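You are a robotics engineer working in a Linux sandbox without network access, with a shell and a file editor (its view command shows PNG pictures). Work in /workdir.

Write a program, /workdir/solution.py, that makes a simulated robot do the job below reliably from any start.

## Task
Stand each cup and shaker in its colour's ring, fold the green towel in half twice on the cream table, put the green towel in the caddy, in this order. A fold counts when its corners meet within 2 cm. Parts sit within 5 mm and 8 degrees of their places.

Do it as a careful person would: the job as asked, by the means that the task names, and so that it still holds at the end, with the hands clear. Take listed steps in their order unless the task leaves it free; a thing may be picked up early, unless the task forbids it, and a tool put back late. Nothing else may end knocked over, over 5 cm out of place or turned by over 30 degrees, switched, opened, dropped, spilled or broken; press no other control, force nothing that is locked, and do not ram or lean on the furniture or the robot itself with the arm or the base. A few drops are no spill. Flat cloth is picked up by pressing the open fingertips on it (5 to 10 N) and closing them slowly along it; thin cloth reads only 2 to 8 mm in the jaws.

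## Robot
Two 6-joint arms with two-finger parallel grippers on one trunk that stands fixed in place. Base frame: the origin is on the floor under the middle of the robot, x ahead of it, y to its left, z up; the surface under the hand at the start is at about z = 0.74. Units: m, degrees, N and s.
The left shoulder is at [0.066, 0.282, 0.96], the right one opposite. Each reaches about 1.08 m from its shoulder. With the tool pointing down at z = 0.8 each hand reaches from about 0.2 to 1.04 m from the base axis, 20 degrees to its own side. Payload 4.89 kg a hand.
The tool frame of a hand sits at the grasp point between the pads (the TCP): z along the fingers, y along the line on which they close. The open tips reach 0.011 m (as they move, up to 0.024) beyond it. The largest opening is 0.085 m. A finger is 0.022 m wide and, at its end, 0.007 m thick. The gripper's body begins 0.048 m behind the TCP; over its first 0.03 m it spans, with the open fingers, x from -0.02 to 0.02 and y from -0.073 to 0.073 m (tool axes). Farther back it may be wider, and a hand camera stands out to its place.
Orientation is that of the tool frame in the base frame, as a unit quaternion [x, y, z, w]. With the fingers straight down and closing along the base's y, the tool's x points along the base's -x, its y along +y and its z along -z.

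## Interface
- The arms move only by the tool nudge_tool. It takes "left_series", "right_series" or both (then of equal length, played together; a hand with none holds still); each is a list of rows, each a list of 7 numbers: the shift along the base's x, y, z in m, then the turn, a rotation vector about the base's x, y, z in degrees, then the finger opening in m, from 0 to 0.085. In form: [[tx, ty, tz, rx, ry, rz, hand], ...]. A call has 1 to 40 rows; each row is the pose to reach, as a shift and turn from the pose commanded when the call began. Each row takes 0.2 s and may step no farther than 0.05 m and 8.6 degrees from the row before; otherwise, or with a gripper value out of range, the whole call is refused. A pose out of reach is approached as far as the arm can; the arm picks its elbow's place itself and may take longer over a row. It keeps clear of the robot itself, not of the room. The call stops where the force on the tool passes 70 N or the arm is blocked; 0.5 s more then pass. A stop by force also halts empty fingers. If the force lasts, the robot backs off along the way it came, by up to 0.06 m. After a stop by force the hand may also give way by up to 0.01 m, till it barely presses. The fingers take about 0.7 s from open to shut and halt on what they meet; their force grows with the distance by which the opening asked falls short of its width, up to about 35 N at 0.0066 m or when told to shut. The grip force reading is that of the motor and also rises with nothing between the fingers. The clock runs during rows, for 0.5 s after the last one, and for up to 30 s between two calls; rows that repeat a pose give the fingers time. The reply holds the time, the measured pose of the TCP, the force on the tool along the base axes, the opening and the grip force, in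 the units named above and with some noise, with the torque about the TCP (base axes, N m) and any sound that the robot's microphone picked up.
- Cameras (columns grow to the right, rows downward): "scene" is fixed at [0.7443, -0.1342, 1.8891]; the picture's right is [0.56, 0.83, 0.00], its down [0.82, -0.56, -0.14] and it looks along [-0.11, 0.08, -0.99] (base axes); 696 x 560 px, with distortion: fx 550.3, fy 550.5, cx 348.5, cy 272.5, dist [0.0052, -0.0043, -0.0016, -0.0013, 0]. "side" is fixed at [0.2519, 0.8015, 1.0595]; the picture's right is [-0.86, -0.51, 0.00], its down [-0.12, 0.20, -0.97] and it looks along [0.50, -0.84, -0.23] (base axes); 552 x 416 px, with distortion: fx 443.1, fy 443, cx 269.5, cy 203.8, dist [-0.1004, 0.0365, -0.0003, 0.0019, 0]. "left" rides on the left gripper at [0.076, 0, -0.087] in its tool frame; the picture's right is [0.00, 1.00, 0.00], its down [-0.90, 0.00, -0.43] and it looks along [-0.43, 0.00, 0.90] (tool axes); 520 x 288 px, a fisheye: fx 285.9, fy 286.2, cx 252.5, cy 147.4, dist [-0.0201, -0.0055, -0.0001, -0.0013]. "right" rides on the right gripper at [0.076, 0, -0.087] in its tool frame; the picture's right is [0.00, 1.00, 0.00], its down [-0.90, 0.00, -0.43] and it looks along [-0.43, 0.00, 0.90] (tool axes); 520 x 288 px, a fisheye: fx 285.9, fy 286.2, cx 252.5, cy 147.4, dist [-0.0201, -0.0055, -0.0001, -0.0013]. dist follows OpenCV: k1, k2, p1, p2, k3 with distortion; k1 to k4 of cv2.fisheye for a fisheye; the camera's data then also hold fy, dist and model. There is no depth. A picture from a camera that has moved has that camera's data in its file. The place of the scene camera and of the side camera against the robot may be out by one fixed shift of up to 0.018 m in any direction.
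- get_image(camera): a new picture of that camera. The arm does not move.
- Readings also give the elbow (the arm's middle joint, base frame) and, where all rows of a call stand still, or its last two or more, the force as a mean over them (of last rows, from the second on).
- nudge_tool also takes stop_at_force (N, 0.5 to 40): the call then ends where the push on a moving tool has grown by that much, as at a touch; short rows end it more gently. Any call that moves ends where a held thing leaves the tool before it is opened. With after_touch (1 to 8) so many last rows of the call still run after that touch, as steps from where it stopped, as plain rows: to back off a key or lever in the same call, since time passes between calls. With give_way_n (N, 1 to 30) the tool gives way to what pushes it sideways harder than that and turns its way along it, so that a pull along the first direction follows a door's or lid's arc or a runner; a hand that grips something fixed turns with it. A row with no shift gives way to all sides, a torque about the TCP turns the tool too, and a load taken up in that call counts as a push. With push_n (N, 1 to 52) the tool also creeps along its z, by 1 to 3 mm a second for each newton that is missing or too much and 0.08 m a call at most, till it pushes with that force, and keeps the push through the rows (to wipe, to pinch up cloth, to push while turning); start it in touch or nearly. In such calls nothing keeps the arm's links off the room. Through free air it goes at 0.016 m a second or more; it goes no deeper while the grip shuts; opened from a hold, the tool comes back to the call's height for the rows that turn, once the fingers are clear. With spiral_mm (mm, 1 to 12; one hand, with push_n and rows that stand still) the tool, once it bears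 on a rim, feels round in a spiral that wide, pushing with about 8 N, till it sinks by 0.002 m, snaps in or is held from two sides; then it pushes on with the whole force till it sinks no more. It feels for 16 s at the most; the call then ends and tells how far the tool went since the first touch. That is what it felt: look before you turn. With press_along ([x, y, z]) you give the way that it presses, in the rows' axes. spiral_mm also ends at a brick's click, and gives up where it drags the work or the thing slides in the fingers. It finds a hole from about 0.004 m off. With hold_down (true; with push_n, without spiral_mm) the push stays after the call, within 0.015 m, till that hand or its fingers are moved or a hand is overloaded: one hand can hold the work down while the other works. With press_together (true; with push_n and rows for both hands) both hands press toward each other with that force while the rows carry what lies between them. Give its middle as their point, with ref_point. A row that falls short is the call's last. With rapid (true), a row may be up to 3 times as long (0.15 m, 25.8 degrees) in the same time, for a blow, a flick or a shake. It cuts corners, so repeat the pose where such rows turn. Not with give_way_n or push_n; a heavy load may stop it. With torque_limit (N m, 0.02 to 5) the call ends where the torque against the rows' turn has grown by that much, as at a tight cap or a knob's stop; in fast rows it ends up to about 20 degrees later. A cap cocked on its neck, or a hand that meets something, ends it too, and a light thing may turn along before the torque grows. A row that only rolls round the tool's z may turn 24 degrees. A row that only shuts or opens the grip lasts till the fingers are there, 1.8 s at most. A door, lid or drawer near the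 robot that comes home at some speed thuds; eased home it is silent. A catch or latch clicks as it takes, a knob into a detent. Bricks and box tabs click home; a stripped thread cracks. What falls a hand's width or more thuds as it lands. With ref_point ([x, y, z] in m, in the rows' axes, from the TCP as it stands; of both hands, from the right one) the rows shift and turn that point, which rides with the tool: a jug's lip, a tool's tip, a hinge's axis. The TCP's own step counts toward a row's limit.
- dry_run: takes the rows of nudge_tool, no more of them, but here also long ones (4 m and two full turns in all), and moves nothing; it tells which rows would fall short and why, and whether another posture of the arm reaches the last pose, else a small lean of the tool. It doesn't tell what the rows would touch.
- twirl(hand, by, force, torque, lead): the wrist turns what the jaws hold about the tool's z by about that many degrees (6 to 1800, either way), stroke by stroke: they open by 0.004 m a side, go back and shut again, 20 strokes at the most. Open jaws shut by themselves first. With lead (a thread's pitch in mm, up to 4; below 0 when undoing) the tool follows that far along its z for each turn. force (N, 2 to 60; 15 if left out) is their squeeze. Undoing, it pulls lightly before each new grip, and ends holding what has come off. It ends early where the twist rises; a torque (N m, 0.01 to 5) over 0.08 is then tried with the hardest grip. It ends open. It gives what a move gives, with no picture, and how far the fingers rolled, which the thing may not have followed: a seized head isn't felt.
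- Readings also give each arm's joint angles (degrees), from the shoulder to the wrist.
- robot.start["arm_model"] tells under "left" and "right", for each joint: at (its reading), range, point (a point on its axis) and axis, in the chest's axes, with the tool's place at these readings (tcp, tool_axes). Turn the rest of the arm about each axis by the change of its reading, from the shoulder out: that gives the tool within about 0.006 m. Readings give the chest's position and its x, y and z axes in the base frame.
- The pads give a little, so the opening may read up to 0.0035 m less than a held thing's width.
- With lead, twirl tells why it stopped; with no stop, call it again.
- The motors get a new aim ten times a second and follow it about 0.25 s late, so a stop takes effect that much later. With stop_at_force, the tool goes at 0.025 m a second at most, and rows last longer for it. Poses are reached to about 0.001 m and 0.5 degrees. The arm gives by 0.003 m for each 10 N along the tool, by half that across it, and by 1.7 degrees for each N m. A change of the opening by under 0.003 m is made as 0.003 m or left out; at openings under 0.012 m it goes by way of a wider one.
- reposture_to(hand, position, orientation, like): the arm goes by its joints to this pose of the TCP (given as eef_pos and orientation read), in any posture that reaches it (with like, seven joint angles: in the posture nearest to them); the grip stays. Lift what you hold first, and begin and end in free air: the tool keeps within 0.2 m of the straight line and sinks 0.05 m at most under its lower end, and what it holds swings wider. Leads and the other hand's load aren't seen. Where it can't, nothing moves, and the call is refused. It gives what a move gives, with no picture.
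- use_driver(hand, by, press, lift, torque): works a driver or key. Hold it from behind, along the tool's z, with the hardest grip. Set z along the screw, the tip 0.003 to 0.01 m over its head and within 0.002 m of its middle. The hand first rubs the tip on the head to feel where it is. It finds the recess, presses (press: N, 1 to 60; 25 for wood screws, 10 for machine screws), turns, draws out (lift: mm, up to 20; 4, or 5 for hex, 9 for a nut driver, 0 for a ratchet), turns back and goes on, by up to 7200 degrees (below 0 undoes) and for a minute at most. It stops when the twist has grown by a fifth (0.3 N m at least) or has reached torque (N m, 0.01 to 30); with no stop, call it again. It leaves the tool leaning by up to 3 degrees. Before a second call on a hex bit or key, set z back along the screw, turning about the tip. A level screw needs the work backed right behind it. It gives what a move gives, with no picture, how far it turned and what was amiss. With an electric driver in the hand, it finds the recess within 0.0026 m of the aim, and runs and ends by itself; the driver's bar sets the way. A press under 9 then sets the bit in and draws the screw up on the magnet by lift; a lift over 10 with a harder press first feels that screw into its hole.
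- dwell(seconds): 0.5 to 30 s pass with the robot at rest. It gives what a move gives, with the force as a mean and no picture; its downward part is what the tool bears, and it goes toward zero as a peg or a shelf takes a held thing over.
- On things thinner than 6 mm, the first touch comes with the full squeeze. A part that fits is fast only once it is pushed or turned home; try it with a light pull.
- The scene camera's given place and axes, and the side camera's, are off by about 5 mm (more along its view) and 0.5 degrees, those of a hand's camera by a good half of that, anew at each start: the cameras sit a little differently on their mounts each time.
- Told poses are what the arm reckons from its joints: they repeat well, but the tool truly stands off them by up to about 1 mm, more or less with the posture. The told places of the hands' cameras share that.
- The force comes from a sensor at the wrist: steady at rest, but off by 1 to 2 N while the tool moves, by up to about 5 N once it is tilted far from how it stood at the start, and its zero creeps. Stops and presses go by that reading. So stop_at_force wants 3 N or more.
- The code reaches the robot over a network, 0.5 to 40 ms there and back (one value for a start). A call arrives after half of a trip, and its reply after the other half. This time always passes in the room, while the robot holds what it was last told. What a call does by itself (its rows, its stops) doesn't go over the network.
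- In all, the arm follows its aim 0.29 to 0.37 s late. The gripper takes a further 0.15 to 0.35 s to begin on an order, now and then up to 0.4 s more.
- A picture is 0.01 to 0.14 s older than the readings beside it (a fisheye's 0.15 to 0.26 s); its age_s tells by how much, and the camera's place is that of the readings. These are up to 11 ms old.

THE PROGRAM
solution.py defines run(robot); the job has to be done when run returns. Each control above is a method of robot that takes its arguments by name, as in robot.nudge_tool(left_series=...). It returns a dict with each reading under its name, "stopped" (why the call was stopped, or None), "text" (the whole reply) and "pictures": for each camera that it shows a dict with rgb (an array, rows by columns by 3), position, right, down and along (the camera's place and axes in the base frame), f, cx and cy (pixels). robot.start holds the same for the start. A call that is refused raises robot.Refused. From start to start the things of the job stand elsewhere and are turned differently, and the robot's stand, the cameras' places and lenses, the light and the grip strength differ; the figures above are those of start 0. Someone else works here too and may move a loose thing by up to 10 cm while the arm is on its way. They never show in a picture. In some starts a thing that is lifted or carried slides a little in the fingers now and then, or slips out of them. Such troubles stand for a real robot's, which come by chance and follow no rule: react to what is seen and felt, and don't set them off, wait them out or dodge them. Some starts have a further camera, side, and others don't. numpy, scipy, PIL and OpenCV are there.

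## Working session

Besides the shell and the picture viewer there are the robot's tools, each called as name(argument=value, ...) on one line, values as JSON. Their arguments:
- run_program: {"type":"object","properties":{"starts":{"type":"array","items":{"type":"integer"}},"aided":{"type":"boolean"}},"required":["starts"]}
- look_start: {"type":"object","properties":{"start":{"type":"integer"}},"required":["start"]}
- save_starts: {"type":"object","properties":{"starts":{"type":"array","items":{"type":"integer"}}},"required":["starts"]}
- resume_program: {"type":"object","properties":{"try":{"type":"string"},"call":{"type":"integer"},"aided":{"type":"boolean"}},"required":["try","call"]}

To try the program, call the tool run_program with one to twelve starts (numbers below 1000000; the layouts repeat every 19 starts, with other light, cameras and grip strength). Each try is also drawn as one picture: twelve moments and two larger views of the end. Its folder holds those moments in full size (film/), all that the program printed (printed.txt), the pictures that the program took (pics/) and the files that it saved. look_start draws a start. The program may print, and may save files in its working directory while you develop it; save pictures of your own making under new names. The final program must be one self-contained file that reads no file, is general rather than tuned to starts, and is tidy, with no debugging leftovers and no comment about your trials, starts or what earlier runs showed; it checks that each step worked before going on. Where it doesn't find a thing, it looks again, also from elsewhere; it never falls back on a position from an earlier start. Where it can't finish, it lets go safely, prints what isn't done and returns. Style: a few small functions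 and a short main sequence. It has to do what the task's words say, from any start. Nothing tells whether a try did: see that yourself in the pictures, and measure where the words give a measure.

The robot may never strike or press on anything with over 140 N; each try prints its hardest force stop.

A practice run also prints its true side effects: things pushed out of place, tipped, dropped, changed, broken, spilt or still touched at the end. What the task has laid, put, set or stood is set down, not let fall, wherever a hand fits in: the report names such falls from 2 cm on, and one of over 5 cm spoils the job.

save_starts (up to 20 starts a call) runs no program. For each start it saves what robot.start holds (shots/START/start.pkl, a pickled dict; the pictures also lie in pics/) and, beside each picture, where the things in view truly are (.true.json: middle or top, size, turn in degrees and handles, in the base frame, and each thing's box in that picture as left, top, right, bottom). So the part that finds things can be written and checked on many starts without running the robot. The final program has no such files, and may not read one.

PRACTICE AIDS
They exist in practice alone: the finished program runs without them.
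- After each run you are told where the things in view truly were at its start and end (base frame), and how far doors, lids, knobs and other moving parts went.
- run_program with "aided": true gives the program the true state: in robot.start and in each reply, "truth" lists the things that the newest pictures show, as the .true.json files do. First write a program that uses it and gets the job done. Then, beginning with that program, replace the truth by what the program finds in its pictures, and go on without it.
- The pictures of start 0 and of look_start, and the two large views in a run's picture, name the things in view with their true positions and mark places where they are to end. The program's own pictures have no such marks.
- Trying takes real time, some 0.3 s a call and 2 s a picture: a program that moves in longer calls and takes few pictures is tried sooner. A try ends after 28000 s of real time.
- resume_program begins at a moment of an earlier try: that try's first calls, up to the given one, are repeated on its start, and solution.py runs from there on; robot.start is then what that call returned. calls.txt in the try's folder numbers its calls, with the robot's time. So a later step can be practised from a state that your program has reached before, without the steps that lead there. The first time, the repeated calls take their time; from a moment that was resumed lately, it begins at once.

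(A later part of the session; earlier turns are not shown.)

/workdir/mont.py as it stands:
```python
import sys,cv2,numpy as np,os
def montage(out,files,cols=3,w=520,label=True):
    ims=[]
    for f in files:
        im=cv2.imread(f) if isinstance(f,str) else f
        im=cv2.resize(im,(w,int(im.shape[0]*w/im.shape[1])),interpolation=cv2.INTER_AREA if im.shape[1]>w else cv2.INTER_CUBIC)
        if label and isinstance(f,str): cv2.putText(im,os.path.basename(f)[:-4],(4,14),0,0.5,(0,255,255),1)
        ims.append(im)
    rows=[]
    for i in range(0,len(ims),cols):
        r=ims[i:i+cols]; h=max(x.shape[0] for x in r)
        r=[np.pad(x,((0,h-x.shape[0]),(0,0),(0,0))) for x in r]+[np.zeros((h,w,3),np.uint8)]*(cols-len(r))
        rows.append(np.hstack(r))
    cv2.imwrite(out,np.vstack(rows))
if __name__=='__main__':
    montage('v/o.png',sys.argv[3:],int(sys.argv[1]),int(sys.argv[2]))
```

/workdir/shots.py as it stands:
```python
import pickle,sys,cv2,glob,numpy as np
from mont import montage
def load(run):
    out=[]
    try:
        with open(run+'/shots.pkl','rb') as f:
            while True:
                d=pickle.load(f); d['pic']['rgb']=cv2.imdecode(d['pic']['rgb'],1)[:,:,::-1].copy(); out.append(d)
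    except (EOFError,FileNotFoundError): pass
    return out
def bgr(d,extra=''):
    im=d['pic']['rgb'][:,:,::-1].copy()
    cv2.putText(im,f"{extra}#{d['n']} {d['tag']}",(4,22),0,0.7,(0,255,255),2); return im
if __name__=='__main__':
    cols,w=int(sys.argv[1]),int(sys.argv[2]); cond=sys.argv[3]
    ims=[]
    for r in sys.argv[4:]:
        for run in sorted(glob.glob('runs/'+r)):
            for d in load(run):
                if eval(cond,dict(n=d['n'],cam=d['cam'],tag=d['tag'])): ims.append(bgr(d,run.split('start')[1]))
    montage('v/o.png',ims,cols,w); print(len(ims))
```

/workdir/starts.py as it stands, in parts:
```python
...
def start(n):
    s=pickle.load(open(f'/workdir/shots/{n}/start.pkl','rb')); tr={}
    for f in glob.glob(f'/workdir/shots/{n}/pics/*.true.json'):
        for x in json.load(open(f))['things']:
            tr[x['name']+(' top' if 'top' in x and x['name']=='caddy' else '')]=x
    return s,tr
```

```bash
cd /workdir && grep -n -m3 -B25 "MISHAP" runs/013_start2/log.txt | cut -c1-260 | tail -60; cat src/exp5.py; cat lib.py tu.py
```

```text
74-#55 nudge t=93.1 real=264   | l [0.5008, 0.0179, 0.7727] F[0.0, 0.1, -0.5] w0.0412 | r [0.2763, -0.3303, 0.8395] F[-0.2, 0.1, 0.5] w0.0408
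75-#56 nudge t=94.5 real=267   | l [0.5008, 0.0179, 0.7719] F[0.1, -0.2, -0.1] w0.0824 | r [0.2763, -0.3303, 0.8395] F[-0.1, 0.0, 0.7] w0.0820
76-#57 nudge t=96.0 real=268   | l [0.5003, 0.0191, 0.7648] F[0.1, 0.1, 0.0] w0.0684 | r [0.2763, -0.3303, 0.8395] F[0.0, 0.1, 0.6] w0.0688
77-#58 nudge t=97.6 real=271   | l [0.5008, 0.0181, 0.768] F[-0.1, -0.4, -0.2] w0.0000 | r [0.2763, -0.3302, 0.8395] F[-0.3, 0.1, 0.6] w0.0000
78-!! pinch Mishap the towel was not caught
79:MISHAP the towel was not caught
--
84-#62 dwell t=104.4 real=282 {'seconds': 0.5}  | l [0.42, 0.3554, 1.0005] F[0.3, -0.4, 0.0] w0.0836 | r [0.4199, -0.4439, 1.0] F[-0.1, 0.4, -0.1] w0.0852
85-#63 pic scene T/find_towel [[0.534, 0.023, 0.741], [0.294, -0.348, 0.741], [0.517, -0.181, 0.741], [0.252, 0.186, 0.748]] 0.57
86-== T/find_towel/look_at_towel  [0.36, -0.069] 
87-#64 nudge t=108.2 real=288   | l [0.3602, 0.1014, 1.0608] F[0.1, 0.2, -0.8] w0.0836 | r [0.36, -0.2387, 1.0604] F[0.1, 0.0, 0.0] w0.0848
88-#65 dwell t=109.2 real=289 {'seconds': 0.5}  | l [0.3602, 0.1016, 1.0609] F[0.1, 0.0, -0.6] w0.0836 | r [0.3598, -0.2387, 1.0604] F[0.2, -0.3, 0.0] w0.0848
89-#66 pic left T/find_towel/look_at_towel [[0.534, 0.023, 0.741], [0.294, -0.348, 0.741], [0.517, -0.181, 0.741], [0.252, 0.186, 0.748]] 0.57
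90-#67 pic right T/find_towel/look_at_towel [[0.534, 0.023, 0.741], [0.294, -0.348, 0.741], [0.517, -0.181, 0.741], [0.252, 0.186, 0.748]] 0.57
91-STATE area 0.56 edge 1.06 off [120.0, 202.0, 344.0, 51.0]
92-== T D
93-== T D/pinch  {left: , right: } 
94-#68 nudge t=115.9 real=300   | l [0.4904, 0.0266, 0.8747] F[0.3, -0.5, -0.5] w0.0628 | r [0.283, -0.3181, 0.8746] F[0.3, -0.2, 0.5] w0.0620
95-#69 nudge t=116.9 real=302   | l [0.5009, 0.0207, 0.8597] F[0.1, 0.0, -0.2] w0.0628 | r [0.2762, -0.3246, 0.86] F[0.2, 0.0, 0.9] w0.0620
96-#70 nudge t=117.8 real=303   | l [0.5008, 0.0205, 0.8199] F[-0.4, -0.3, 0.0] w0.0628 | r [0.2771, -0.3246, 0.8377] F[0.0, -0.6, 0.3] w0.0620
97-#71 nudge t=118.6 real=304   | l [0.5003, 0.0209, 0.8157] F[0.3, -0.1, -0.1] w0.0628 | r [0.276, -0.325, 0.8368] F[-0.2, -0.3, 0.2] w0.0620
98-#72 nudge t=120.0 real=306   | l [0.5008, 0.0208, 0.7894] F[-0.5, 0.0, 0.0] w0.0516 | r [0.276, -0.325, 0.8368] F[0.2, 0.0, 0.2] w0.0520
99-#73 nudge t=121.7 real=308   | l [0.5005, 0.0207, 0.7853] F[-0.1, -0.1, 0.2] w0.0000 | r [0.276, -0.325, 0.8368] F[-0.1, -0.1, -0.2] w0.0000
100-#74 nudge t=123.1 real=310   | l [0.5007, 0.0209, 0.7813] F[0.0, -0.5, -0.1] w0.0360 | r [0.276, -0.325, 0.8368] F[0.0, -0.1, 0.0] w0.0360
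101-#75 nudge t=124.6 real=313   | l [0.5007, 0.0205, 0.7794] F[0.0, -0.2, 0.1] w0.0720 | r [0.276, -0.325, 0.8368] F[0.1, -0.1, 0.2] w0.0720
102-#76 nudge t=126.0 real=315   | l [0.5002, 0.02, 0.7699] F[0.2, -0.4, 0.2] w0.0600 | r [0.2761, -0.325, 0.8368] F[0.3, 0.1, 0.3] w0.0600
103-#77 nudge t=127.5 real=319   | l [0.5005, 0.0207, 0.7725] F[-0.6, -0.6, -0.1] w0.0000 | r [0.2761, -0.325, 0.8368] F[0.2, 0.1, 0.0] w0.0000
104-#78 nudge t=129.0 real=322   | l [0.5004, 0.0205, 0.7725] F[-0.1, -0.6, -0.3] w0.0412 | r [0.2761, -0.325, 0.8368] F[0.0, -0.2, 0.1] w0.0412
105-#79 nudge t=130.4 real=324   | l [0.5006, 0.0205, 0.7712] F[-0.3, -0.7, -0.2] w0.0828 | r [0.2761, -0.325, 0.8368] F[0.3, -0.2, 0.1] w0.0824
106-#80 nudge t=131.9 real=328   | l [0.5004, 0.0206, 0.7654] F[-0.5, -0.2, 0.1] w0.0688 | r [0.2761, -0.325, 0.8368] F[0.1, -0.1, 0.2] w0.0684
107-#81 nudge t=133.3 real=333   | l [0.5001, 0.0207, 0.7696] F[0.1, 0.1, 0.1] w0.0000 | r [0.2762, -0.325, 0.8369] F[0.2, 0.0, 0.0] w0.0000
108-!! pinch Mishap the towel was not caught
109:MISHAP the towel was not caught
--
114-#85 dwell t=140.0 real=343 {'seconds': 0.5}  | l [0.42, 0.3558, 1.0006] F[-0.2, -0.9, 0.0] w0.0832 | r [0.4204, -0.4434, 1.0002] F[-0.3, -0.2, -0.2] w0.0852
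115-#86 pic scene T/find_towel [[0.534, 0.023, 0.741], [0.294, -0.348, 0.741], [0.517, -0.181, 0.741], [0.252, 0.186, 0.748]] 0.57
116-== T/find_towel/look_at_towel  [0.36, -0.069] 
117-#87 nudge t=143.8 real=348   | l [0.3605, 0.1011, 1.0603] F[0.1, 0.0, 0.2] w0.0832 | r [0.3599, -0.2383, 1.0595] F[0.2, -0.4, 0.2] w0.0852
118-#88 dwell t=144.8 real=349 {'seconds': 0.5}  | l [0.3605, 0.1013, 1.0606] F[0.3, 0.2, 0.0] w0.0832 | r [0.3599, -0.2386, 1.0595] F[0.0, -0.6, 0.0] w0.0852
119-#89 pic left T/find_towel/look_at_towel [[0.534, 0.023, 0.741], [0.294, -0.348, 0.741], [0.517, -0.181, 0.741], [0.252, 0.186, 0.748]] 0.57
120-#90 pic right T/find_towel/look_at_towel [[0.534, 0.023, 0.741], [0.294, -0.348, 0.741], [0.517, -0.181, 0.741], [0.252, 0.186, 0.748]] 0.57
121-STATE area 0.56 edge 1.05 off [120.0, 202.0, 344.0, 51.0]
122-== T D
123-== T D/pinch  {left: , right: } 
124-#91 nudge t=151.5 real=358   | l [0.4906, 0.0247, 0.8753] F[-0.6, -0.4, 0.3] w0.0624 | r [0.2842, -0.3201, 0.8741] F[0.2, -0.2, 0.6] w0.0624
125-#92 nudge t=152.5 real=360   | l [0.5002, 0.0183, 0.8597] F[-0.4, -0.3, 0.2] w0.0624 | r [0.2782, -0.3274, 0.8596] F[0.1, 0.2, 0.2] w0.0624
126-#93 nudge t=153.3 real=361   | l [0.5004, 0.0182, 0.8194] F[0.8, -0.2, 0.1] w0.0624 | r [0.2786, -0.3265, 0.8372] F[0.4, -0.1, 0.3] w0.0624
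127-#94 nudge t=154.2 real=362   | l [0.5002, 0.0182, 0.8153] F[-0.4, -0.3, 0.0] w0.0624 | r [0.2782, -0.3264, 0.8372] F[-0.1, -0.2, 0.7] w0.0624
128-#95 nudge t=155.6 real=364   | l [0.5002, 0.0181, 0.7889] F[0.4, -0.2, 0.3] w0.0524 | r [0.2782, -0.3264, 0.8372] F[0.1, 0.0, 0.2] w0.0524
129-#96 nudge t=157.0 real=365   | l [0.5009, 0.0187, 0.7854] F[-0.2, 0.0, 0.0] w0.0000 | r [0.2783, -0.3263, 0.8372] F[0.1, -0.2, 0.3] w0.0000
130-#97 nudge t=158.5 real=367   | l [0.5001, 0.018, 0.7814] F[0.2, -0.1, 0.4] w0.0360 | r [0.2783, -0.3264, 0.8372] F[0.3, -0.4, 0.2] w0.0360
131-#98 nudge t=159.9 real=369   | l [0.5, 0.018, 0.7793] F[0.1, -0.6, 0.1] w0.0720 | r [0.2783, -0.3264, 0.8373] F[0.2, -0.1, 0.3] w0.0720
132-#99 nudge t=161.4 real=371   | l [0.5008, 0.0187, 0.7703] F[0.0, 0.3, 0.3] w0.0600 | r [0.2783, -0.3263, 0.8373] F[0.1, -0.1, 0.5] w0.0600
133-#100 nudge t=162.8 real=373   | l [0.5004, 0.0186, 0.7721] F[0.0, -0.2, -0.1] w0.0000 | r [0.2785, -0.3264, 0.8372] F[0.2, 0.0, -0.3] w0.0000
134-#101 nudge t=164.3 real=375   | l [0.5007, 0.0187, 0.7731] F[0.2, -0.7, 0.1] w0.0416 | r [0.2785, -0.3263, 0.8372] F[-0.1, -0.1, -0.2] w0.0416
135-#102 nudge t=165.7 real=376   | l [0.5008, 0.0186, 0.772] F[0.2, -0.8, -0.3] w0.0828 | r [0.2785, -0.3263, 0.8373] F[-0.1, -0.1, 0.1] w0.0824
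136-#103 nudge t=167.2 real=378   | l [0.5007, 0.0186, 0.7649] F[0.4, 0.1, 0.1] w0.0688 | r [0.2785, -0.3263, 0.8373] F[0.0, -0.2, 0.0] w0.0684
137-#104 nudge t=168.8 real=380   | l [0.5009, 0.0188, 0.7693] F[0.0, -0.1, 0.3] w0.0000 | r [0.2781, -0.3268, 0.837] F[0.2, 0.0, 0.0] w0.0000
138-!! pinch Mishap the towel was not caught
139:MISHAP the towel was not caught
NAMES = {'red cup': 'red picnic cup', 'yellow cup': 'yellow picnic cup', 'blue cup': 'blue picnic cup', 'orange cup': 'orange picnic cup',
         'white shaker': 'salt shaker', 'black shaker': 'pepper shaker', 'green shaker': 'herb shaker', 'purple shaker': 'spice shaker'}
def run(robot):
    rig = Rig(Spy(robot)); tr = rig.robot.truth
    T = np.array(tr['cream table']['top'])[:2]; C = T + (0.065, -0.39)
    tag('survey')
    for yaws in ((-90, 0), (0, -100), (90, 90), (None, -170)):
        paths = {}
        if yaws[0] is not None: paths['left'] = [view_pose('left', at_height(T + (0.08, 0.36), 0.76), 0.28, yaws[0], T)]
        paths['right'] = [view_pose('right', at_height(C + (0.1, 0), 0.77), 0.25 if yaws[1] == 0 else 0.14, yaws[1], T)]
        log(*[p[0] for p in paths.values()])
        rig.move(paths); rig.pictures(*paths)
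    rig.move({h: [rest_pose(h, T)] for h in HANDS}); rig.pictures('scene')
    def true(p):
        x = tr[NAMES[p.name]]; c = np.array(x['centre'])
        if x['tilt'] > 60:
            d = c[:2] - tr['cup board']['centre'][:2]; a = x['yaw'] + 90 * np.arange(4)
            return replace(p.lying(c, max(a, key=lambda a: heading(a) @ (d * (0.5, 1)))))
        return replace(p, centre=c, axis=UP)
    g = Grid(C + (0.118, 0), (0.062, 0.155), 0.006); plate = cKDTree(at_height(g.xy.reshape(-1, 2), 0.771))
    everything = CUPS + SHAKERS
    cups = [k for k in (3, 2, 1, 0) if tr[NAMES[everything[k].name]]['tilt'] < 3][:1]
    for k in cups + [4, 5]:
        p = true(everything[k]); ring = p.standing(C + ((0.14, 0.0755)[k // 4], 0.105 - 0.07 * (k % 4)), 0.746)
        for hand in HANDS:
            p = true(everything[k])
            clouds = [(plate, 0.004), (cKDTree(np.vstack([true(x).cloud() for x in everything if x is not everything[k]])), 0.012)]
            goal = p.standing(T + (-0.24, 0), 0.74) if hand == 'left' else ring
            c, a, b = plan_move(hand, p, goal, T, clouds); tag(f'{p.name} {hand}'); log('PLAN', c, a, b)
            if c > IMPOSSIBLE: break
            rig.go(hand, *route(rig.at[hand], hover(a), T)); tag(f'{p.name} hover'); rig.pictures(hand)
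            if rig.go(hand, a, stop_at_force=6): rig.go(hand, over(rig.at[hand])); break
            shut = 2 * p.top_radius - 0.007
            rig.grip([hand], shut); log('grip', rig.reply[hand + '_finger_force'])
            rig.go(hand, *route(rig.at[hand], raised(opened(b, shut), 0.036), T)); tag(f'{p.name} held'); rig.pictures(hand)
            log('true held', tr[NAMES[p.name]]['centre'], tr[NAMES[p.name]]['tilt'], 'want', goal.centre + 0.036 * UP)
            if not rig.go(hand, raised(opened(b, shut), 0.004), stop_at_force=4, step=0.003 if hand == 'right' else 0.02):
                rig.go(hand, raised(opened(b, shut), -0.003), stop_at_force=4, step=0.002)
            rig.grip([hand], b[6]); rig.go(hand, hover(b)); tag(f'{p.name} left'); rig.pictures(hand)
            log('true put', tr[NAMES[p.name]]['centre'], tr[NAMES[p.name]]['tilt'], 'want', goal.centre)
            rig.go(hand, *route(rig.at[hand], rest_pose(hand, T), T))
import sys,os
def load_src(*names):
    g={'__name__':'sol'}
    for n in names: exec(compile(open(f'/workdir/src/{n}.py').read(),f'/workdir/src/{n}.py','exec'),g)
    return g
import numpy as np,cv2,pickle,glob,time,sys
from lib import load_src
from shots import load
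from mont import montage
import os
globals().update({k:v for k,v in load_src(*os.environ.get('SRC','core vision pieces').split()).items() if k!='__name__'})
np.set_printoptions(precision=1,suppress=True,linewidth=220)
NAMES = {'red cup': 'red picnic cup', 'yellow cup': 'yellow picnic cup', 'blue cup': 'blue picnic cup', 'orange cup': 'orange picnic cup',
         'white shaker': 'salt shaker', 'black shaker': 'pepper shaker', 'green shaker': 'herb shaker', 'purple shaker': 'spice shaker'}
def q_of(d,h): r=d['read']; return pose_of(np.array(r[h+'_eef_pos']),Rot.from_quat(r[h+'_orientation']),min(r[h+'_width'],0.085))
def truth(D): return {x['name']+(' top' if 'top' in x and x['name']=='caddy' else ''):x for d in D for x in d['truth'] or []}
def draw(v,pieces,k=1.5):
    im=cv2.resize(v.picture['rgb'][:,:,::-1],None,fx=k,fy=k)
    for p in pieces:
        if p is None: continue
        c,s=p.outlines(v)
        for x in c[s]: cv2.circle(im,tuple(np.round((x+.5)*k-.5).astype(int).tolist()),0,(255,0,255),-1)
    return im
```

```bash
cd /workdir && cat tw.py shots.py sumlog.py t_fake.py t_find.py t_ring.py; cat /tmp/hook.py; cat build.sh
```

```text
import os; os.environ.setdefault('SRC','core vision pieces move room cloth')
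from tu import *
from starts import start
def looks(run):
    """yield (n, tag, views, truth, table) for each look of the hand cameras"""
    import re
    D=load(run); n=int(run.split('start')[1]); 
    if os.path.exists(run+'/room.pkl'): T,W,M=pickle.load(open(run+'/room.pkl','rb'))
    else:
        s,t=start(n); P=s['pictures']; T=find_table(P['scene']); W=table_colours(P,T)
        M={h:find_mount([P[h]],[pose_of(np.array(s[h+'_eef_pos']),Rot.from_quat(s[h+'_orientation']),0.085)]) for h in HANDS}
        pickle.dump((T,W,M),open(run+'/room.pkl','wb'))
    groups=[]
    for d in D:
        if groups and groups[-1][-1]['n']==d['n']-1: groups[-1].append(d)
        else: groups.append([d])
    for g in groups:
        def views(g=g): return [View(mounted(d['pic'],q_of(d,d['cam']),M[d['cam']]) if d['cam'] in HANDS else d['pic'],W[d['cam']],[q_of(d,h) for h in HANDS]) for d in g]
        yield g[-1]['n'],g[0]['tag'],[d['cam'] for d in g],views,truth(g),T
def ortho(V,c,half=(0.25,0.3),cell=0.001):
    G=Grid(c,half,cell); best=np.full(G.xy.shape[:2],9.); im=np.zeros(G.xy.shape[:2]+(3,),np.uint8)
    for v in V:
        d=norm(G.xy-v.picture['position'][:2])+5*(G.view(v.picture,v.clear,0.742)<0.99)
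        im[d<best]=G.view(v.picture,v.picture['rgb'],0.742)[d<best][:,::-1]; best=np.minimum(d,best)
    return G,im
def px(G,xy): return tuple(np.round((np.asarray(xy)[:2]-G.origin)/G.cell)[::-1].astype(int).tolist())
def show(im,text):
    im=im[::-1,::-1].copy(); cv2.putText(im,text,(4,20),0,0.65,(255,0,0),2); return im
if __name__=='__main__':
    ims=[]
    for r in sys.argv[4:]:
      for run in sorted(glob.glob('runs/'+r)):
        for n,tag,cams,views,tr,T in looks(run):
            if eval(sys.argv[3],dict(n=n,tag=tag,cams=cams,s=int(run.split('start')[1]))):
                t=tr.get('green towel'); V=views()
                try: c=Outline(V,T).centre
                except Mishap: continue
                G,im=ortho(V,c,float(os.environ.get('HALF',0.27)))
                for k,p in enumerate(t['own_corners'] if t else []): cv2.circle(im,px(G,p),4,[(0,0,255),(0,255,255),(255,0,0),(255,0,255)][k],2)
                ims.append(show(im,f"{run.split('start')[1]}#{n} {tag.split('/')[-2] if '/' in tag else tag}"))
    montage('v/o.png',ims,int(sys.argv[1]),int(sys.argv[2])); print(len(ims))
import pickle,sys,cv2,glob,numpy as np
from mont import montage
def load(run):
    out=[]
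    try:
        with open(run+'/shots.pkl','rb') as f:
            while True:
                d=pickle.load(f); d['pic']['rgb']=cv2.imdecode(d['pic']['rgb'],1)[:,:,::-1].copy(); out.append(d)
    except (EOFError,FileNotFoundError): pass
    return out
def bgr(d,extra=''):
    im=d['pic']['rgb'][:,:,::-1].copy()
    cv2.putText(im,f"{extra}#{d['n']} {d['tag']}",(4,22),0,0.7,(0,255,255),2); return im
if __name__=='__main__':
    cols,w=int(sys.argv[1]),int(sys.argv[2]); cond=sys.argv[3]
    ims=[]
    for r in sys.argv[4:]:
        for run in sorted(glob.glob('runs/'+r)):
            for d in load(run):
                if eval(cond,dict(n=d['n'],cam=d['cam'],tag=d['tag'])): ims.append(bgr(d,run.split('start')[1]))
    montage('v/o.png',ims,cols,w); print(len(ims))
import sys,glob,re
for run in sorted(glob.glob('runs/'+sys.argv[1])):
    out=[]
    for l in open(run+'/log.txt'):
        l=l.strip()
        if l.startswith('=='):
            if '/' not in l: out.append('<'+l[3:].replace('T ','')+'>')
            elif l.split()[1].endswith('lay_by_diagonal'): out.append('diag')
        elif l.startswith('=>') and 'pinch_a' not in l: out.append(l[3:].split(' ',1)[1])
        elif l.startswith(('MISHAP','FOLD','WIDTH','STOW')): out.append(l.replace('the towel ',''))
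        elif l.startswith('STATE'): out.append(l[6:].replace('area ','a').replace('edge ','e').replace('off ','').replace('.0,','').replace('.0]',']'))
        elif 'left the tool' in l: out.append('slip'+l.split()[0]+re.search(r'\((\w)',l).group(1))
        elif 'limit' in l or 'blocked' in l: out.append('FORCE'+l.split()[0])
    print(run[5:],' '.join(out), re.findall(r'real=\d+',open(run+'/log.txt').read())[-1])
# kinematic stand-in for the robot: catches exceptions and impossible poses before a real try
import sys,os,numpy as np
from scipy.spatial.transform import Rotation as Rot
from starts import start
class Fake:
    class Refused(Exception): pass
    def __init__(s,n):
        s.start,tr=start(n); s.start['truth']=list(tr.values()); s.r={k:v for k,v in s.start.items() if k!='pictures'}; s.r['stopped']=None; s.r['text']=''; s.poses=[]
    def nudge_tool(s,**k):
        r=dict(s.r)
        for h in ('left','right'):
            rows=k.get(h+'_series')
            if rows:
                rows=np.array(rows); assert len(rows)<=40 and np.isfinite(rows).all(); R=Rot.from_rotvec(np.vstack([[0,0,0],rows[:,3:6]]),degrees=True)
                assert np.degrees((R[1:]*R[:-1].inv()).magnitude()).max()<=8.6, 'turn'
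                assert np.linalg.norm(np.diff(np.vstack([[0,0,0],rows[:,:3]]),axis=0),axis=1).max()<=(0.15 if k.get('rapid') else 0.05)
                r[h+'_eef_pos']=np.array(r[h+'_eef_pos'])+rows[-1,:3]; r[h+'_orientation']=(R[-1]*Rot.from_quat(r[h+'_orientation'])).as_quat(); r[h+'_width']=max(rows[-1,6],0.002); n=len(rows)
                s.poses.append((h,r[h+'_eef_pos'],r[h+'_orientation']))
        r['t']+=0.5+0.2*n; s.r=r; return r
    def dwell(s,seconds): return s.r
    def get_image(s,camera): return dict(pictures={camera:s.start['pictures'][camera]},truth=s.start['truth'])
if __name__=='__main__':
    n=int(sys.argv[1]); f=Fake(n); os.makedirs(f'/tmp/fake_start{n}',exist_ok=True); os.chdir(f'/tmp/fake_start{n}'); os.system('rm -f log.txt shots.pkl')
    g={'__name__':'sol'}; exec(compile(open('/workdir/solution.py').read(),'/workdir/solution.py','exec'),g)
    if len(sys.argv)>2: exec(sys.argv[2],g)
    g['run'](f)
from tu import *
ims=[]
for run in sorted(glob.glob('runs/'+sys.argv[1])):
    D=load(run); tr=truth(D[:8]); T=np.array(tr['cream table']['top'][:2])
    L=[d for d in D if d['tag']=='survey' and d['cam']=='left'][:3]; w=table_colour(L[0]['pic'],T)
    got=[]; t0=time.time(); out=[]; G=Grid(T,TABLE_HALF,0.005)
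    m=find_mount([d['pic'] for d in L],[q_of(d,'left') for d in L]); V=[View(mounted(d['pic'],q_of(d,'left'),m),w,[q_of(d,'left')]) for d in L]
    for p in PIECES:
        f,sc=find_piece(p,V,G,got); x=tr[NAMES[p.name]]
        if f is None: out.append(p.colour+' NONE'); continue
        got.append(f); e=norm(f.centre-x['centre'])*1e3
        out.append('%s %.2f e%.0f t%.0f/%d%s'%(p.colour[:3],sc,e,f.tilt,x['tilt'],'!!' if e>6 or abs(f.tilt-x['tilt'])>6 else ''))
    print(run[-2:],m[0]*1e3,' | '.join(out),'%.0fs'%(time.time()-t0))
    ims.append(draw(V[0],got,1.5))
montage('v/o.png',ims,2,780)
import numpy as np,cv2,pickle,glob,time
from lib import load_src
from shots import load
from mont import montage
globals().update({k:v for k,v in load_src('core','vision').items() if k!='__name__'})
np.set_printoptions(precision=2,suppress=True,linewidth=200)
def q_of(d,h): r=d['read']; return pose_of(np.array(r[h+'_eef_pos']),Rot.from_quat(r[h+'_orientation']),min(r[h+'_width'],0.085))
import sys; ZS=float(sys.argv[1]) if __name__=='__main__' else 0
if __name__=='__main__':
  ims=[];E={}
  for run in sorted(glob.glob('runs/011*')):
    D=load(run); tr={x['name']+str('top' in x):x for d in D[:9] for x in d['truth']}; T=np.array(tr['cream tableTrue']['top'][:2]); C=T+(0.065,-0.39)
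    R=[d for d in D if d['tag']=='survey' and d['cam']=='right']
    w=table_colour(R[0]['pic'],T); V=[View(d['pic'],w,[q_of(d,'right')]) for d in R]
    circ=heading(np.arange(0,361,10.))
    def outl(x,v,radii=None):
        c=np.array([(a,b*(1+x[11])) for a in (0.1398+x[10],0.0757-x[10]) for b in (0.105,0.035,-0.035,-0.105)])
        if radii is None: r=np.repeat([0.0343+x[12],0.0224+x[13],0.029+x[14],0.0175+x[15]],4); c=np.vstack([c,c])
        else: r=np.repeat(radii,4)
        P=at_height(C+x[6:8]+turned(c[:,None]+r[:,None,None]*circ,x[8]),0.77+x[9])
        px=project(remounted(v.picture,x[:6]),P); return px,np.ones(px.shape[:2],bool)
    t0=time.time(); sp=[0.003]*3+[0.005]*3+[0.004,0.004,1,ZS,1e-4,1e-4]+[0.0003]*4
    x0,q0=align(lambda x,v:outl(x,v,[0.032,0.02]),V,sp,(12,8,5,4),lambda v,p,n:sample(v.likeness('paint'),p))
    print(run[-2:],x0[:3]*1e3,np.degrees(x0[3:6]),'xy',x0[6:8]*1e3,'yaw %.2f'%x0[8],round(q0,2))
    x,qual=align(lambda x,v:outl(x+x0,v),V,sp,(2,2,2)); x=x+x0
    print('  ',x[:3]*1e3,np.degrees(x[3:6]),'xy',x[6:8]*1e3,'yaw %.2f'%x[8],'z,row,scale,rr',x[9:]*1e3,round(qual,2))
    E[run]=x[:6]
    if len(ims)<4:
      for v in V:
        im=cv2.resize(v.picture['rgb'][:,:,::-1]*(0.6+0.4*v.clear[...,None]),None,fx=1.5,fy=1.5).astype(np.uint8)
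        for p in outl(x,v)[0].reshape(-1,2): cv2.circle(im,tuple(np.round((p+.5)*1.5-.5).astype(int).tolist()),0,(0,255,0),-1)
        ims.append(im)
  montage('v/o.png',ims,2,780); pickle.dump(E,open('calib011.pkl','wb'))
Room.look=lambda s,*c:[View(s.robot.start['pictures']['scene'],s.white['scene'])]
_play=Rig.play
def play(s,hands,rows,options):
    for i,h in enumerate(hands):
        r=risk(h,rows[:,i],s.table); c,rad,reach,roll=arm_shape(h,rows[:,i]); x,y,z=np.moveaxis(c-at_height(s.table,TABLE_Z),-1,0); wall=(np.minimum(0.4-x,y+0.6)-rad).min()
        if wall<0.02 or reach.min()<0.004 or roll.max()>165: print(TAG[0],h,'wall %.3f reach %.3f roll %.0f'%(wall,reach.min(),roll.max()),np.round(rows[-1,i],2))
    return _play(s,hands,rows,options)
Rig.play=play
def run(robot):
    room=Room(Spy(robot)); S=work_spot(room)
    for h in HANDS:
        pinch(room,{h:Pinch(S,-90*SIDE[h])}); take_tail(room,h); room.move({k:[pose(S+(0,SIDE[k]*0.2),0.8,-90*SIDE[k],0)] for k in HANDS}); stretch(room); lay(room,0.27,S,shaken=True); release(room,HANDS); look_at_towel(room,S)
    for st in 'AC':
        for same in (0,1): look_at_towel(room,relay(room,S+(0.16,-0.24),S+(0.16,0.24),st,same))
    look_at_towel(room,relay(room,S+(0.13,-0.1),S+(-0.13,0.28),'D',None))
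    global tc
    r=np.array([(-0.16,-0.24),(-0.16,0.24),(0.16,0.24),(0.16,-0.24)])+S; f=S+np.array([turned(p,45) for p in [(0.12,0.16),(0.12,0.16),(0.12,-0.16),(0.12,-0.16)]])
    seq=[r,f,f,f]; tc=lambda room: seq.pop(0)
    folds(room); print('ok')
#!/bin/bash
cd /workdir; F=""; for f in "$@"; do F="$F src/$f.py"; done; cat $F > solution.py; python3 -c "import ast;ast.parse(open('solution.py').read())" && date
```

```bash
cd /workdir && python3 -c "
from starts import start
import numpy as np
s,t=start(2)
for h in ('left','right'):
    m=s['arm_model'][h]
    print(h, type(m))
    if isinstance(m,dict):
        for k,v in m.items(): print(' ',k,v)
" | cut -c1-1500; grep -n "^69\|^70\|^71" runs/013_start2/calls.txt | head; head -c 600 runs/013_start2/calls.txt; ls runs/013_start2; cat starts.py
```

```text
left <class 'dict'>
  at [0.59, 11.43, 0.0, 99.19, 110.62, 90.05, 0.49]
  range [[-170.0, 170.0], [-95.0, 112.0], [0.0, 0.0], [2.0, 164.0], [-66.0, 273.0], [-170.0, 170.0], [-175.0, 175.0]]
  point [[0.06, 0.42, 0.0], [0.0586, 0.282, 0.0], [0.0586, 0.282, 0.0], [0.1442, 0.4121, 0.4166], [0.511, 0.4084, 0.2785], [0.5097, 0.2814, 0.2785], [0.6097, 0.2804, 0.1785]]
  axis [[0.0, 0.0, -1.0], [0.0103, 0.9999, 0.0], [0.0, 0.0, 0.0], [0.0103, 0.9999, 0.0], [-0.0103, -0.9999, 0.0], [0.9999, -0.0103, -0.0001], [0.0001, -0.001, 1.0]]
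  slides [False, False, False, False, False, False, False]
  tcp [0.6097, 0.2806, 0.0364]
  tool_axes [[-1.0, 0.0018, 0.0001], [0.0018, 1.0, 0.001], [-0.0001, 0.001, -1.0]]
right <class 'dict'>
  at [11.58, 5.33, 0.0, 105.62, 110.94, 90.01, 11.58]
  range [[-170.0, 170.0], [-95.0, 112.0], [0.0, 0.0], [2.0, 164.0], [-66.0, 273.0], [-170.0, 170.0], [-175.0, 175.0]]
  point [[0.06, -0.42, 0.0], [0.0323, -0.2848, 0.0], [0.0323, -0.2848, 0.0], [0.0973, -0.4052, 0.4232], [0.4559, -0.3317, 0.283], [0.4304, -0.2073, 0.283], [0.5283, -0.1873, 0.183]]
  axis [[0.0, 0.0, 1.0], [-0.2008, 0.9796, 0.0], [0.0, 0.0, 0.0], [-0.2008, 0.9796, 0.0], [0.2008, -0.9796, 0.0], [-0.9796, -0.2008, 0.0003], [-0.0003, -0.0002, -1.0]]
  slides [False, False, False, False, False, False, False]
  tcp [0.5283, -0.1873, 0.0409]
  tool_axes [[-1.0, -0.0001, 0.0003], [-0.0001, 1.0, -0.0002], [-0.0003, -0.0002, -1.0]]
69:69 116.9 s nudge_tool
70:70 117.8 s nudge_tool
71:71 118.6 s nudge_tool
1 2.2 s nudge_tool
2 3.2 s dwell
3 3.2 s get_image
4 7.0 s nudge_tool
5 8.0 s dwell
6 8.0 s get_image
7 8.0 s get_image
8 11.9 s nudge_tool
9 14.6 s nudge_tool
10 15.9 s nudge_tool
11 16.9 s nudge_tool
12 19.0 s nudge_tool
13 19.8 s nudge_tool
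14 23.5 s nudge_tool
15 25.1 s nudge_tool
16 28.2 s nudge_tool
17 29.8 s nudge_tool
18 31.1 s nudge_tool
19 33.9 s nudge_tool
20 35.5 s nudge_tool
21 37.1 s nudge_tool
22 38.1 s dwell
23 38.1 s get_image
24 40.5 s nudge_tool
25 41.7 s nudge_tool
26 42.7 s nudge_tool
27 48.9 s nudge_tool
28 49.8 s nudge_tool
29 51.2 s nudge_tool
30 55.0 s nudge_tool
31 55calls.txt
film
film.png
log.txt
pics
printed.txt
room.pkl
shots.pkl
solution.py
import pickle,json,glob
def start(n):
    s=pickle.load(open(f'/workdir/shots/{n}/start.pkl','rb')); tr={}
    for f in glob.glob(f'/workdir/shots/{n}/pics/*.true.json'):
        for x in json.load(open(f))['things']:
            tr[x['name']+(' top' if 'top' in x and x['name']=='caddy' else '')]=x
    return s,tr
```

```bash
cd /workdir && awk '/== T fold1/{f=1} f' runs/013_start8/log.txt | cut -c1-200 | grep -v "pic " | head -60; cat src/exp6.py | head -45
```

```text
== T fold1
== T fold1/pinch  {right: , left: } 
#135 nudge t=231.8 real=855   | l [0.3056, 0.0073, 0.8595] F[-0.3, -0.1, 0.4] w0.0605 | r [0.5952, -0.0038, 0.8603] F[0.5, 0.4, 0.1] w0.0595
#136 nudge t=233.0 real=857   | l [0.3066, 0.0085, 0.7692] F[-0.2, -0.7, 0.9] w0.0605 | r [0.5955, -0.0033, 0.7681] F[0.4, 0.4, 0.4] w0.0595
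#137 nudge t=234.2 real=860   | l [0.3059, 0.0072, 0.7604] F[0.1, -0.5, 6.3] w0.0609 | r [0.5958, -0.0031, 0.76] F[0.4, -0.4, 1.6] w0.0598
#138 nudge t=240.4 real=887   | l [0.3061, 0.0071, 0.7662] F[-0.4, 0.0, 4.9] w0.0027 | r [0.5958, -0.0038, 0.765] F[0.6, 0.8, 4.6] w0.0027
#139 nudge t=241.2 real=891   | l [0.3061, 0.0079, 0.7766] F[-0.4, -0.1, 0.1] w0.0027 | r [0.595, -0.0043, 0.7756] F[0.8, 0.9, -0.5] w0.0027
WIDTHS 0.0027 0.0027
== T fold1/lay  0.24 [0.484, 0.006] 225 45 
#140 nudge t=242.6 real=897   | l [0.3066, 0.0077, 0.9502] F[-0.4, 0.1, -0.1] w0.0027 | r [0.5954, -0.0044, 0.9506] F[0.7, 0.4, -1.1] w0.0027
#141 nudge t=245.1 real=909   | l [0.5376, 0.2635, 1.0304] F[-0.6, 0.2, 0.1] w0.0027 | r [0.742, 0.0595, 1.0302] F[0.6, 0.7, -0.3] w0.0027
#142 nudge t=246.5 real=916   | l [0.4519, 0.1785, 0.9703] F[0.3, 0.3, 0.3] w0.0027 | r [0.657, -0.0257, 0.9704] F[0.4, 0.5, -0.3] w0.0027
#143 nudge t=248.7 real=929   | l [0.3469, 0.0722, 0.8204] F[-1.5, -0.4, -2.4] w0.0027 | r [0.5503, -0.1313, 0.8202] F[0.1, -0.2, -0.4] w0.0027
#144 nudge t=249.9 real=935   | l [0.2966, 0.024, 0.7741] F[-0.5, -0.2, -2.3] w0.0027 | r [0.5015, -0.1804, 0.7752] F[0.5, 0.0, 0.1] w0.0027
== T fold1/release  (left, right) 
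#145 nudge t=250.7 real=939   | l [0.2969, 0.024, 0.7743] F[-0.9, -0.2, -2.5] w0.0027 | r [0.5015, -0.1809, 0.7752] F[0.5, -0.3, 0.3] w0.0027
#146 nudge t=251.9 real=944   | l [0.2969, 0.024, 0.7743] F[-0.7, 0.0, -2.3] w0.0197 | r [0.5015, -0.1809, 0.7753] F[0.2, -0.1, 0.4] w0.0197
#147 nudge t=253.3 real=949   | l [0.2972, 0.0243, 0.8948] F[-0.9, -0.3, -2.8] w0.0197 | r [0.5017, -0.1815, 0.8956] F[0.0, -1.1, -0.3] w0.0197
== T fold1/look_at_towel  [0.484, 0.006] 
#148 nudge t=257.5 real=955   | l [0.4492, 0.1483, 1.0299] F[-0.3, -0.2, -0.8] w0.0734 | r [0.4868, -0.1663, 1.0297] F[0.1, 0.3, -0.3] w0.0734
#149 nudge t=259.4 real=957   | l [0.4849, 0.1761, 1.0595] F[-0.6, -0.4, -0.1] w0.0853 | r [0.4842, -0.1648, 1.0593] F[0.7, 0.3, -0.3] w0.0853
#150 dwell t=260.5 real=959 {'seconds': 0.5}  | l [0.4849, 0.1761, 1.0595] F[-0.6, -0.5, -0.5] w0.0853 | r [0.4842, -0.1647, 1.0592] F[0.7, 0.2, -0.1] w0.0853
FOLD1 [0.008, -0.003] [0.02, 0.007]
== T fold2
== T fold2/pinch  {right: , left: } 
#153 nudge t=263.6 real=965   | l [0.5532, 0.0655, 0.8617] F[-0.2, 0.0, -0.2] w0.0605 | r [0.416, -0.0794, 0.8619] F[0.6, 0.2, 0.1] w0.0605
#154 nudge t=264.8 real=966   | l [0.5522, 0.0658, 0.7695] F[-0.1, -0.2, 0.1] w0.0605 | r [0.4157, -0.0796, 0.7702] F[0.4, 0.4, -0.1] w0.0605
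#155 nudge t=265.8 real=970   | l [0.5537, 0.0663, 0.7617] F[-0.8, 0.7, 4.5] w0.0605 | r [0.4158, -0.0792, 0.7607] F[0.3, 0.9, 0.8] w0.0605
#156 nudge t=268.8 real=986   | l [0.5543, 0.0653, 0.7675] F[-1.1, -0.1, 4.9] w0.0085 | r [0.4161, -0.0794, 0.7659] F[0.4, 0.9, 2.4] w0.0020
#157 nudge t=269.6 real=991   | l [0.5539, 0.066, 0.7793] F[-0.2, -0.8, -0.3] w0.0031 | r [0.4165, -0.08, 0.7788] F[0.5, 1.2, -0.1] w0.0020
WIDTHS 0.0031 0.002
== T fold2/lay  0.16 [0.484, 0.006] 135 45 
#158 nudge t=270.6 real=997   | l [0.554, 0.0657, 0.8701] F[-0.6, -0.2, -0.1] w0.0031 | r [0.4162, -0.0795, 0.8702] F[0.7, 0.4, -0.9] w0.0020
#159 nudge t=272.8 real=1008   | l [0.6815, -0.0502, 0.9501] F[-0.2, -0.3, 0.1] w0.0031 | r [0.54, -0.1912, 0.9497] F[1.2, -0.2, 0.0] w0.0020
#160 nudge t=275.0 real=1020   | l [0.5987, 0.033, 0.8902] F[-0.6, -0.2, 0.1] w0.0031 | r [0.4562, -0.1087, 0.8904] F[0.7, 0.7, -0.5] w0.0020
#161 nudge t=276.9 real=1037   | l [0.5466, 0.0846, 0.8199] F[-0.5, -0.5, 0.7] w0.0027 | r [0.4071, -0.0567, 0.8196] F[0.8, -0.1, 0.1] w0.0020
#162 nudge t=278.3 real=1048   | l [0.4985, 0.1326, 0.7749] F[0.1, -0.4, 1.6] w0.0027 | r [0.3565, -0.0089, 0.7752] F[1.1, 0.4, 0.4] w0.0020
== T fold2/release  (left, right) 
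#163 nudge t=279.9 real=1057   | l [0.4981, 0.1332, 0.7751] F[0.3, -0.8, 1.4] w0.0027 | r [0.3566, -0.0093, 0.7753] F[0.9, 0.3, 0.3] w0.0020
#164 nudge t=281.1 real=1065   | l [0.4981, 0.1334, 0.7741] F[0.1, -0.2, 1.4] w0.0201 | r [0.3566, -0.0092, 0.7753] F[0.4, -0.5, 0.1] w0.0201
#165 nudge t=282.5 real=1070   | l [0.4977, 0.134, 0.8944] F[0.2, -0.5, 0.8] w0.0201 | r [0.3562, -0.0089, 0.8952] F[0.5, -0.8, 0.4] w0.0201
== T fold2/look_at_towel  [0.484, 0.006] 
#166 nudge t=285.8 real=1074   | l [0.4846, 0.1754, 1.0606] F[-0.4, -0.5, 0.0] w0.0853 | r [0.4838, -0.1634, 1.0601] F[0.4, 0.7, -0.2] w0.0853
#167 dwell t=286.8 real=1075 {'seconds': 0.5}  | l [0.4846, 0.1755, 1.0607] F[-0.4, -0.6, 0.2] w0.0853 | r [0.4838, -0.1634, 1.0601] F[0.8, 0.7, -0.1] w0.0853
FOLD2 [[0.0025, -0.0037], [0.0045, -0.0078], [0.0075, -0.0118], [-0.0145, 0.0232]]
== T stow
#170 dwell t=287.9 real=1079 {'seconds': 0.5}  | l [0.4846, 0.1755, 1.0606] F[-0.5, -0.5, 0.2] w0.0853 | r [0.4838, -0.1634, 1.0601] F[0.5, 0.7, -0.2] w0.0853
#173 nudge t=291.7 real=1086   | l [0.4199, 0.4354, 0.9992] F[-0.3, -0.4, 0.5] w0.0853
== T stow/pinch  {right: } 
#174 nudge t=295.3 real=1091   | r [0.4477, 0.0572, 0.8642] F[0.4, 0.6, 0.5] w0.0605
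#175 nudge t=296.5 real=1094   | r [0.4481, 0.0573, 0.7719] F[0.6, 0.4, -0.1] w0.0605
#176 nudge t=297.5 real=1098   | r [0.4482, 0.0573, 0.7627] F[0.1, 0.4, 0.7] w0.0605
#177 nudge t=300.3 real=1110   | r [0.4484, 0.0575, 0.7688] F[0.2, 0.3, 2.4] w0.0024
#178 nudge t=301.1 real=1114   | r [0.4482, 0.0575, 0.78] F[0.4, 0.6, -0.1] w0.0024
WIDTHS 0.0024
#179 nudge t=303.1 real=1128   | r [0.448, 0.057, 0.9709] F[0.2, 0.7, -0.2] w0.0024
#180 nudge t=307.5 real=1153   | r [0.7443, -0.4288, 0.9659] F[0.4, 0.3, 0.0] w0.0024
#181 nudge t=308.5 real=1159   | r [0.7135, -0.4291, 0.9153] F[0.4, 0.1, 0.0] w0.0024
#182 nudge t=310.1 real=1168   | r [0.6344, -0.4293, 0.8356] F[0.9, -0.1, -0.4] w0.0024
#183 nudge t=311.2 real=1174   | r [0.5739, -0.4291, 0.7952] F[0.6, 0.4, -0.4] w0.0024
trace('pinch', 'find_towel', 'look_at_towel', 'pinch_a_tip', 'take_tail', 'stretch', 'lay', 'take_ear', 'spread', 'release')
VAR = [dict(order=1, w=0.06, lean=45, press=0.002), dict(order=2, w=0.06, lean=45, press=0.002), dict(order=1, w=0.08, lean=45, press=0.003),
       dict(order=1, w=0.045, lean=25, press=0.002)][START % 4]
def corners(room, xy=None):
    c = np.array(room.robot.truth['green towel']['centre']) if xy is None else xy
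    try: look_at_towel(room, c)
    except Mishap: pass
    return np.array(room.robot.truth['green towel']['own_corners'])[:, :2]
def drape(room, a, b, depth, layers, end):
    u = unit(a - b); u = u * np.sign(u[0] + 0.3 * u[1]); b0 = bearing(u); span = norm(a - b) - 0.04; m = (a + b) / 2
    yaws = (0, 0) if b0 < 45 else (-180, 0)
    p = pair(m, b0, span, 0, yaws)
    pinch(room, {h: (p[h][:2], p[h][5]) for h in HANDS}, layers, VAR['w'], VAR['press']); log('WIDTHS', room.width('left'), room.width('right'))
    lay(room, span, depth, end, yaws, VAR['lean']); room.look('scene')
    release(room, HANDS)
def run(robot):
    room = Room(Spy(robot)); tr = room.robot.truth; T = room.table; log(VAR)
    for k in range(3):
        try:
            TAG[0] = 'T'; spread(room)
            tag('T flat'); c = corners(room, (T[0] - 0.14, middle_lane(room)))
            if tr['green towel']['lies_open'] < 0.85: continue
            tag('T fold1')
            if VAR['order'] == 1: drape(room, (c[0] + c[1]) / 2, (c[2] + c[3]) / 2, 0.24, 1, T[0] - 0.25)
            else: drape(room, (c[0] + c[3]) / 2, (c[2] + c[1]) / 2, 0.16, 1, T[0] - 0.25)
            c = corners(room, (T[0] - 0.14, middle_lane(room)))
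            log('FOLD1', *((c[0] - c[1], c[3] - c[2]) if VAR['order'] == 1 else (c[0] - c[3], c[1] - c[2])))
            tag('T fold2'); mid = c.mean(0)
            back = across(unit(c[0] + c[1] - c[2] - c[3] if VAR['order'] == 1 else c[0] + c[3] - c[1] - c[2])); back *= -np.sign(back[0])
            if VAR['order'] == 1: drape(room, mid, mid + 0.236 * back, 0.16, 2, T[0] - 0.22)
            else:
                room.go('left', rest_pose('left', T)); pinch(room, {'right': (mid + 0.09 * back, bearing(-back))}, 2, VAR['w'], VAR['press']); log('WIDTHS', room.width('right'))
                q = room.at['right']; y = middle_lane(room); e = T[0] - 0.25
                carry(room, {'right': raised(q, 0.2)}, *[{'right': pose((x, y), z, 90, 0, (-l, 0))} for x, z, l in ((e + 0.36, 1.02, 0), (e + 0.24, 0.97, 0), (e + 0.07, 0.82, 45), (e, 0.775, 45))], step=0.035)
                release(room, ['right'])
            c = corners(room, (T[0] - 0.14, middle_lane(room))); log('FOLD2', c - c.mean(0)); print('folded'); return
        except Mishap as e:
            log('MISHAP', e)
            if len(holding(room)) == 2: release(room, ['right'])
            for h in HANDS:
                if h not in holding(room): room.go(h, opened(over(room.at[h]), 0.06))
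```

```bash
cd /workdir && for r in runs/011_*; do echo $r; grep -B3 -A6 "left the tool" $r/log.txt | grep -v "pic \|dwell\|^==\|PLAN" | cut -c1-230; done | head -90
```

```text
runs/011_start19
#71 nudge t=129.5 real=186 {'stop_at_force': 6}  | r [0.3989, -0.0399, 0.801] F[0.5, 0.4, 0.2] w0.0536
#72 nudge t=132.0 real=189   | r [0.3989, -0.0399, 0.8011] F[0.2, -0.1, 0.2] w0.0318
grip 25.2
#73 nudge t=135.5 real=195  stopped in row 14 (right hand): the held thing left the tool; the commanded pose is now th | r [0.7715, -0.3177, 0.9039] F[0.2, 0.5, -0.3] w0.0248 heard: thud
true held [0.689, -0.246, 0.776] 0 want [0.7795, -0.324, 0.818]
#76 nudge t=143.6 real=203 {'stop_at_force': 4}  | r [0.7791, -0.3235, 0.8104] F[0.5, 0.2, 0.2] w0.0245
#77 nudge t=145.1 real=205 {'stop_at_force': 4}  | r [0.7792, -0.3235, 0.8035] F[0.4, 0.3, 0.3] w0.0245
runs/011_start21
#85 nudge t=151.5 real=258 {'stop_at_force': 6}  | l [0.7874, 0.2099, 0.8083] F[0.3, -0.5, 0.7] w0.0545
#86 nudge t=153.6 real=262   | l [0.7874, 0.2098, 0.8083] F[0.2, -0.6, 1.0] w0.0316
grip 21.9
#87 nudge t=157.1 real=267  stopped in row 15 (left hand): the held thing left the tool; the commanded pose is now the | l [0.4031, -0.0962, 0.9049] F[0.7, -0.4, 0.8] w0.0252 heard: thud
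true held [0.483, -0.032, 0.776] 0 want [0.349, -0.139, 0.812]
#90 nudge t=163.7 real=274 {'stop_at_force': 4}  | l [0.3488, -0.1393, 0.8044] F[0.1, -0.2, 0.6] w0.0252
#91 nudge t=165.1 real=276 {'stop_at_force': 4}  | l [0.3495, -0.139, 0.7972] F[0.1, 0.1, 0.0] w0.0252
--
#100 nudge t=180.9 real=294 {'stop_at_force': 6}  | r [0.4827, -0.0326, 0.8013] F[0.2, -0.3, 0.8] w0.0545
#101 nudge t=183.0 real=296   | r [0.4827, -0.0326, 0.8014] F[0.3, -0.3, 0.7] w0.0319
grip 23.0
#102 nudge t=184.7 real=298  stopped in row 7 (right hand): the held thing left the tool; the commanded pose is now the | r [0.5286, -0.1177, 0.905] F[0.1, 0.7, -0.3] w0.0252 heard: thud
true held [0.438, -0.017, 0.756] 90 want [0.7295, -0.494, 0.818]
#105 nudge t=194.5 real=310 {'stop_at_force': 4}  | r [0.5839, -0.2212, 0.8786] F[0.4, 0.0, 0.2] w0.0252
#106 nudge t=203.1 real=319 {'stop_at_force': 4}  | r [0.6384, -0.3236, 0.8536] F[0.4, -0.5, 0.0] w0.0252
runs/011_start22
runs/011_start25
runs/011_start30
runs/011_start32
runs/011_start34
#40 nudge t=70.9 real=148 {'stop_at_force': 6}  | r [0.3448, -0.1903, 0.7938] F[-0.1, 0.6, -0.3] w0.0792
#41 nudge t=73.1 real=151   | r [0.3439, -0.1904, 0.7942] F[-0.2, 0.7, -0.5] w0.0560
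grip 25.5
#42 nudge t=77.5 real=156  stopped in row 19 (right hand): the held thing left the tool; the commanded pose is now th | r [0.7012, -0.5142, 0.9048] F[-0.3, -0.7, -0.1] w0.0492 heard: thud
true held [0.572, -0.537, 0.774] 89 want [0.794, -0.684, 0.817]
#45 nudge t=87.2 real=167 {'stop_at_force': 4}  | r [0.7528, -0.6056, 0.8492] F[-0.8, -0.8, -0.1] w0.0492
#46 nudge t=94.3 real=174 {'stop_at_force': 4}  | r [0.7936, -0.6794, 0.8052] F[-0.4, -1.3, 0.0] w0.0492
--
#56 nudge t=112.6 real=192 {'stop_at_force': 6}  | l [0.5839, 0.1434, 0.8086] F[0.0, 0.2, 0.3] w0.0540
#57 nudge t=114.8 real=195   | l [0.5839, 0.1434, 0.8086] F[-0.2, 0.0, 0.3] w0.0312
grip 29.6
#58 nudge t=117.5 real=199  stopped in row 10 (left hand): the held thing left the tool; the commanded pose is now the | l [0.4325, -0.0705, 0.9046] F[0.3, 0.2, -0.2] w0.0252 heard: thud
true held [0.496, 0.018, 0.776] 0 want [0.349, -0.189, 0.812]
#61 nudge t=126.2 real=208 {'stop_at_force': 4}  | l [0.3495, -0.1892, 0.8047] F[0.5, 0.1, 0.2] w0.0252
#62 nudge t=127.8 real=210 {'stop_at_force': 4}  | l [0.3494, -0.1894, 0.7973] F[-0.1, -0.1, 0.2] w0.0252
--
#71 nudge t=144.1 real=233 {'stop_at_force': 6}  | r [0.4959, 0.0186, 0.8008] F[-0.1, 0.1, 0.1] w0.0536
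#72 nudge t=146.3 real=236   | r [0.4958, 0.0181, 0.8009] F[0.1, 0.0, 0.4] w0.0316
grip 33.5
#73 nudge t=150.2 real=242  stopped in row 16 (right hand): the held thing left the tool; the commanded pose is now th | r [0.7104, -0.4346, 0.9053] F[-0.7, 0.2, 0.4] w0.0248 heard: thud
true held [0.64, -0.383, 0.756] 90 want [0.7295, -0.474, 0.818]
#76 nudge t=159.0 real=253 {'stop_at_force': 4}  | r [0.7301, -0.4742, 0.8106] F[-0.1, 0.1, 0.3] w0.0248
#77 nudge t=160.5 real=255 {'stop_at_force': 4}  | r [0.7298, -0.4741, 0.8038] F[0.1, -0.1, 0.8] w0.0248
runs/011_start35
```

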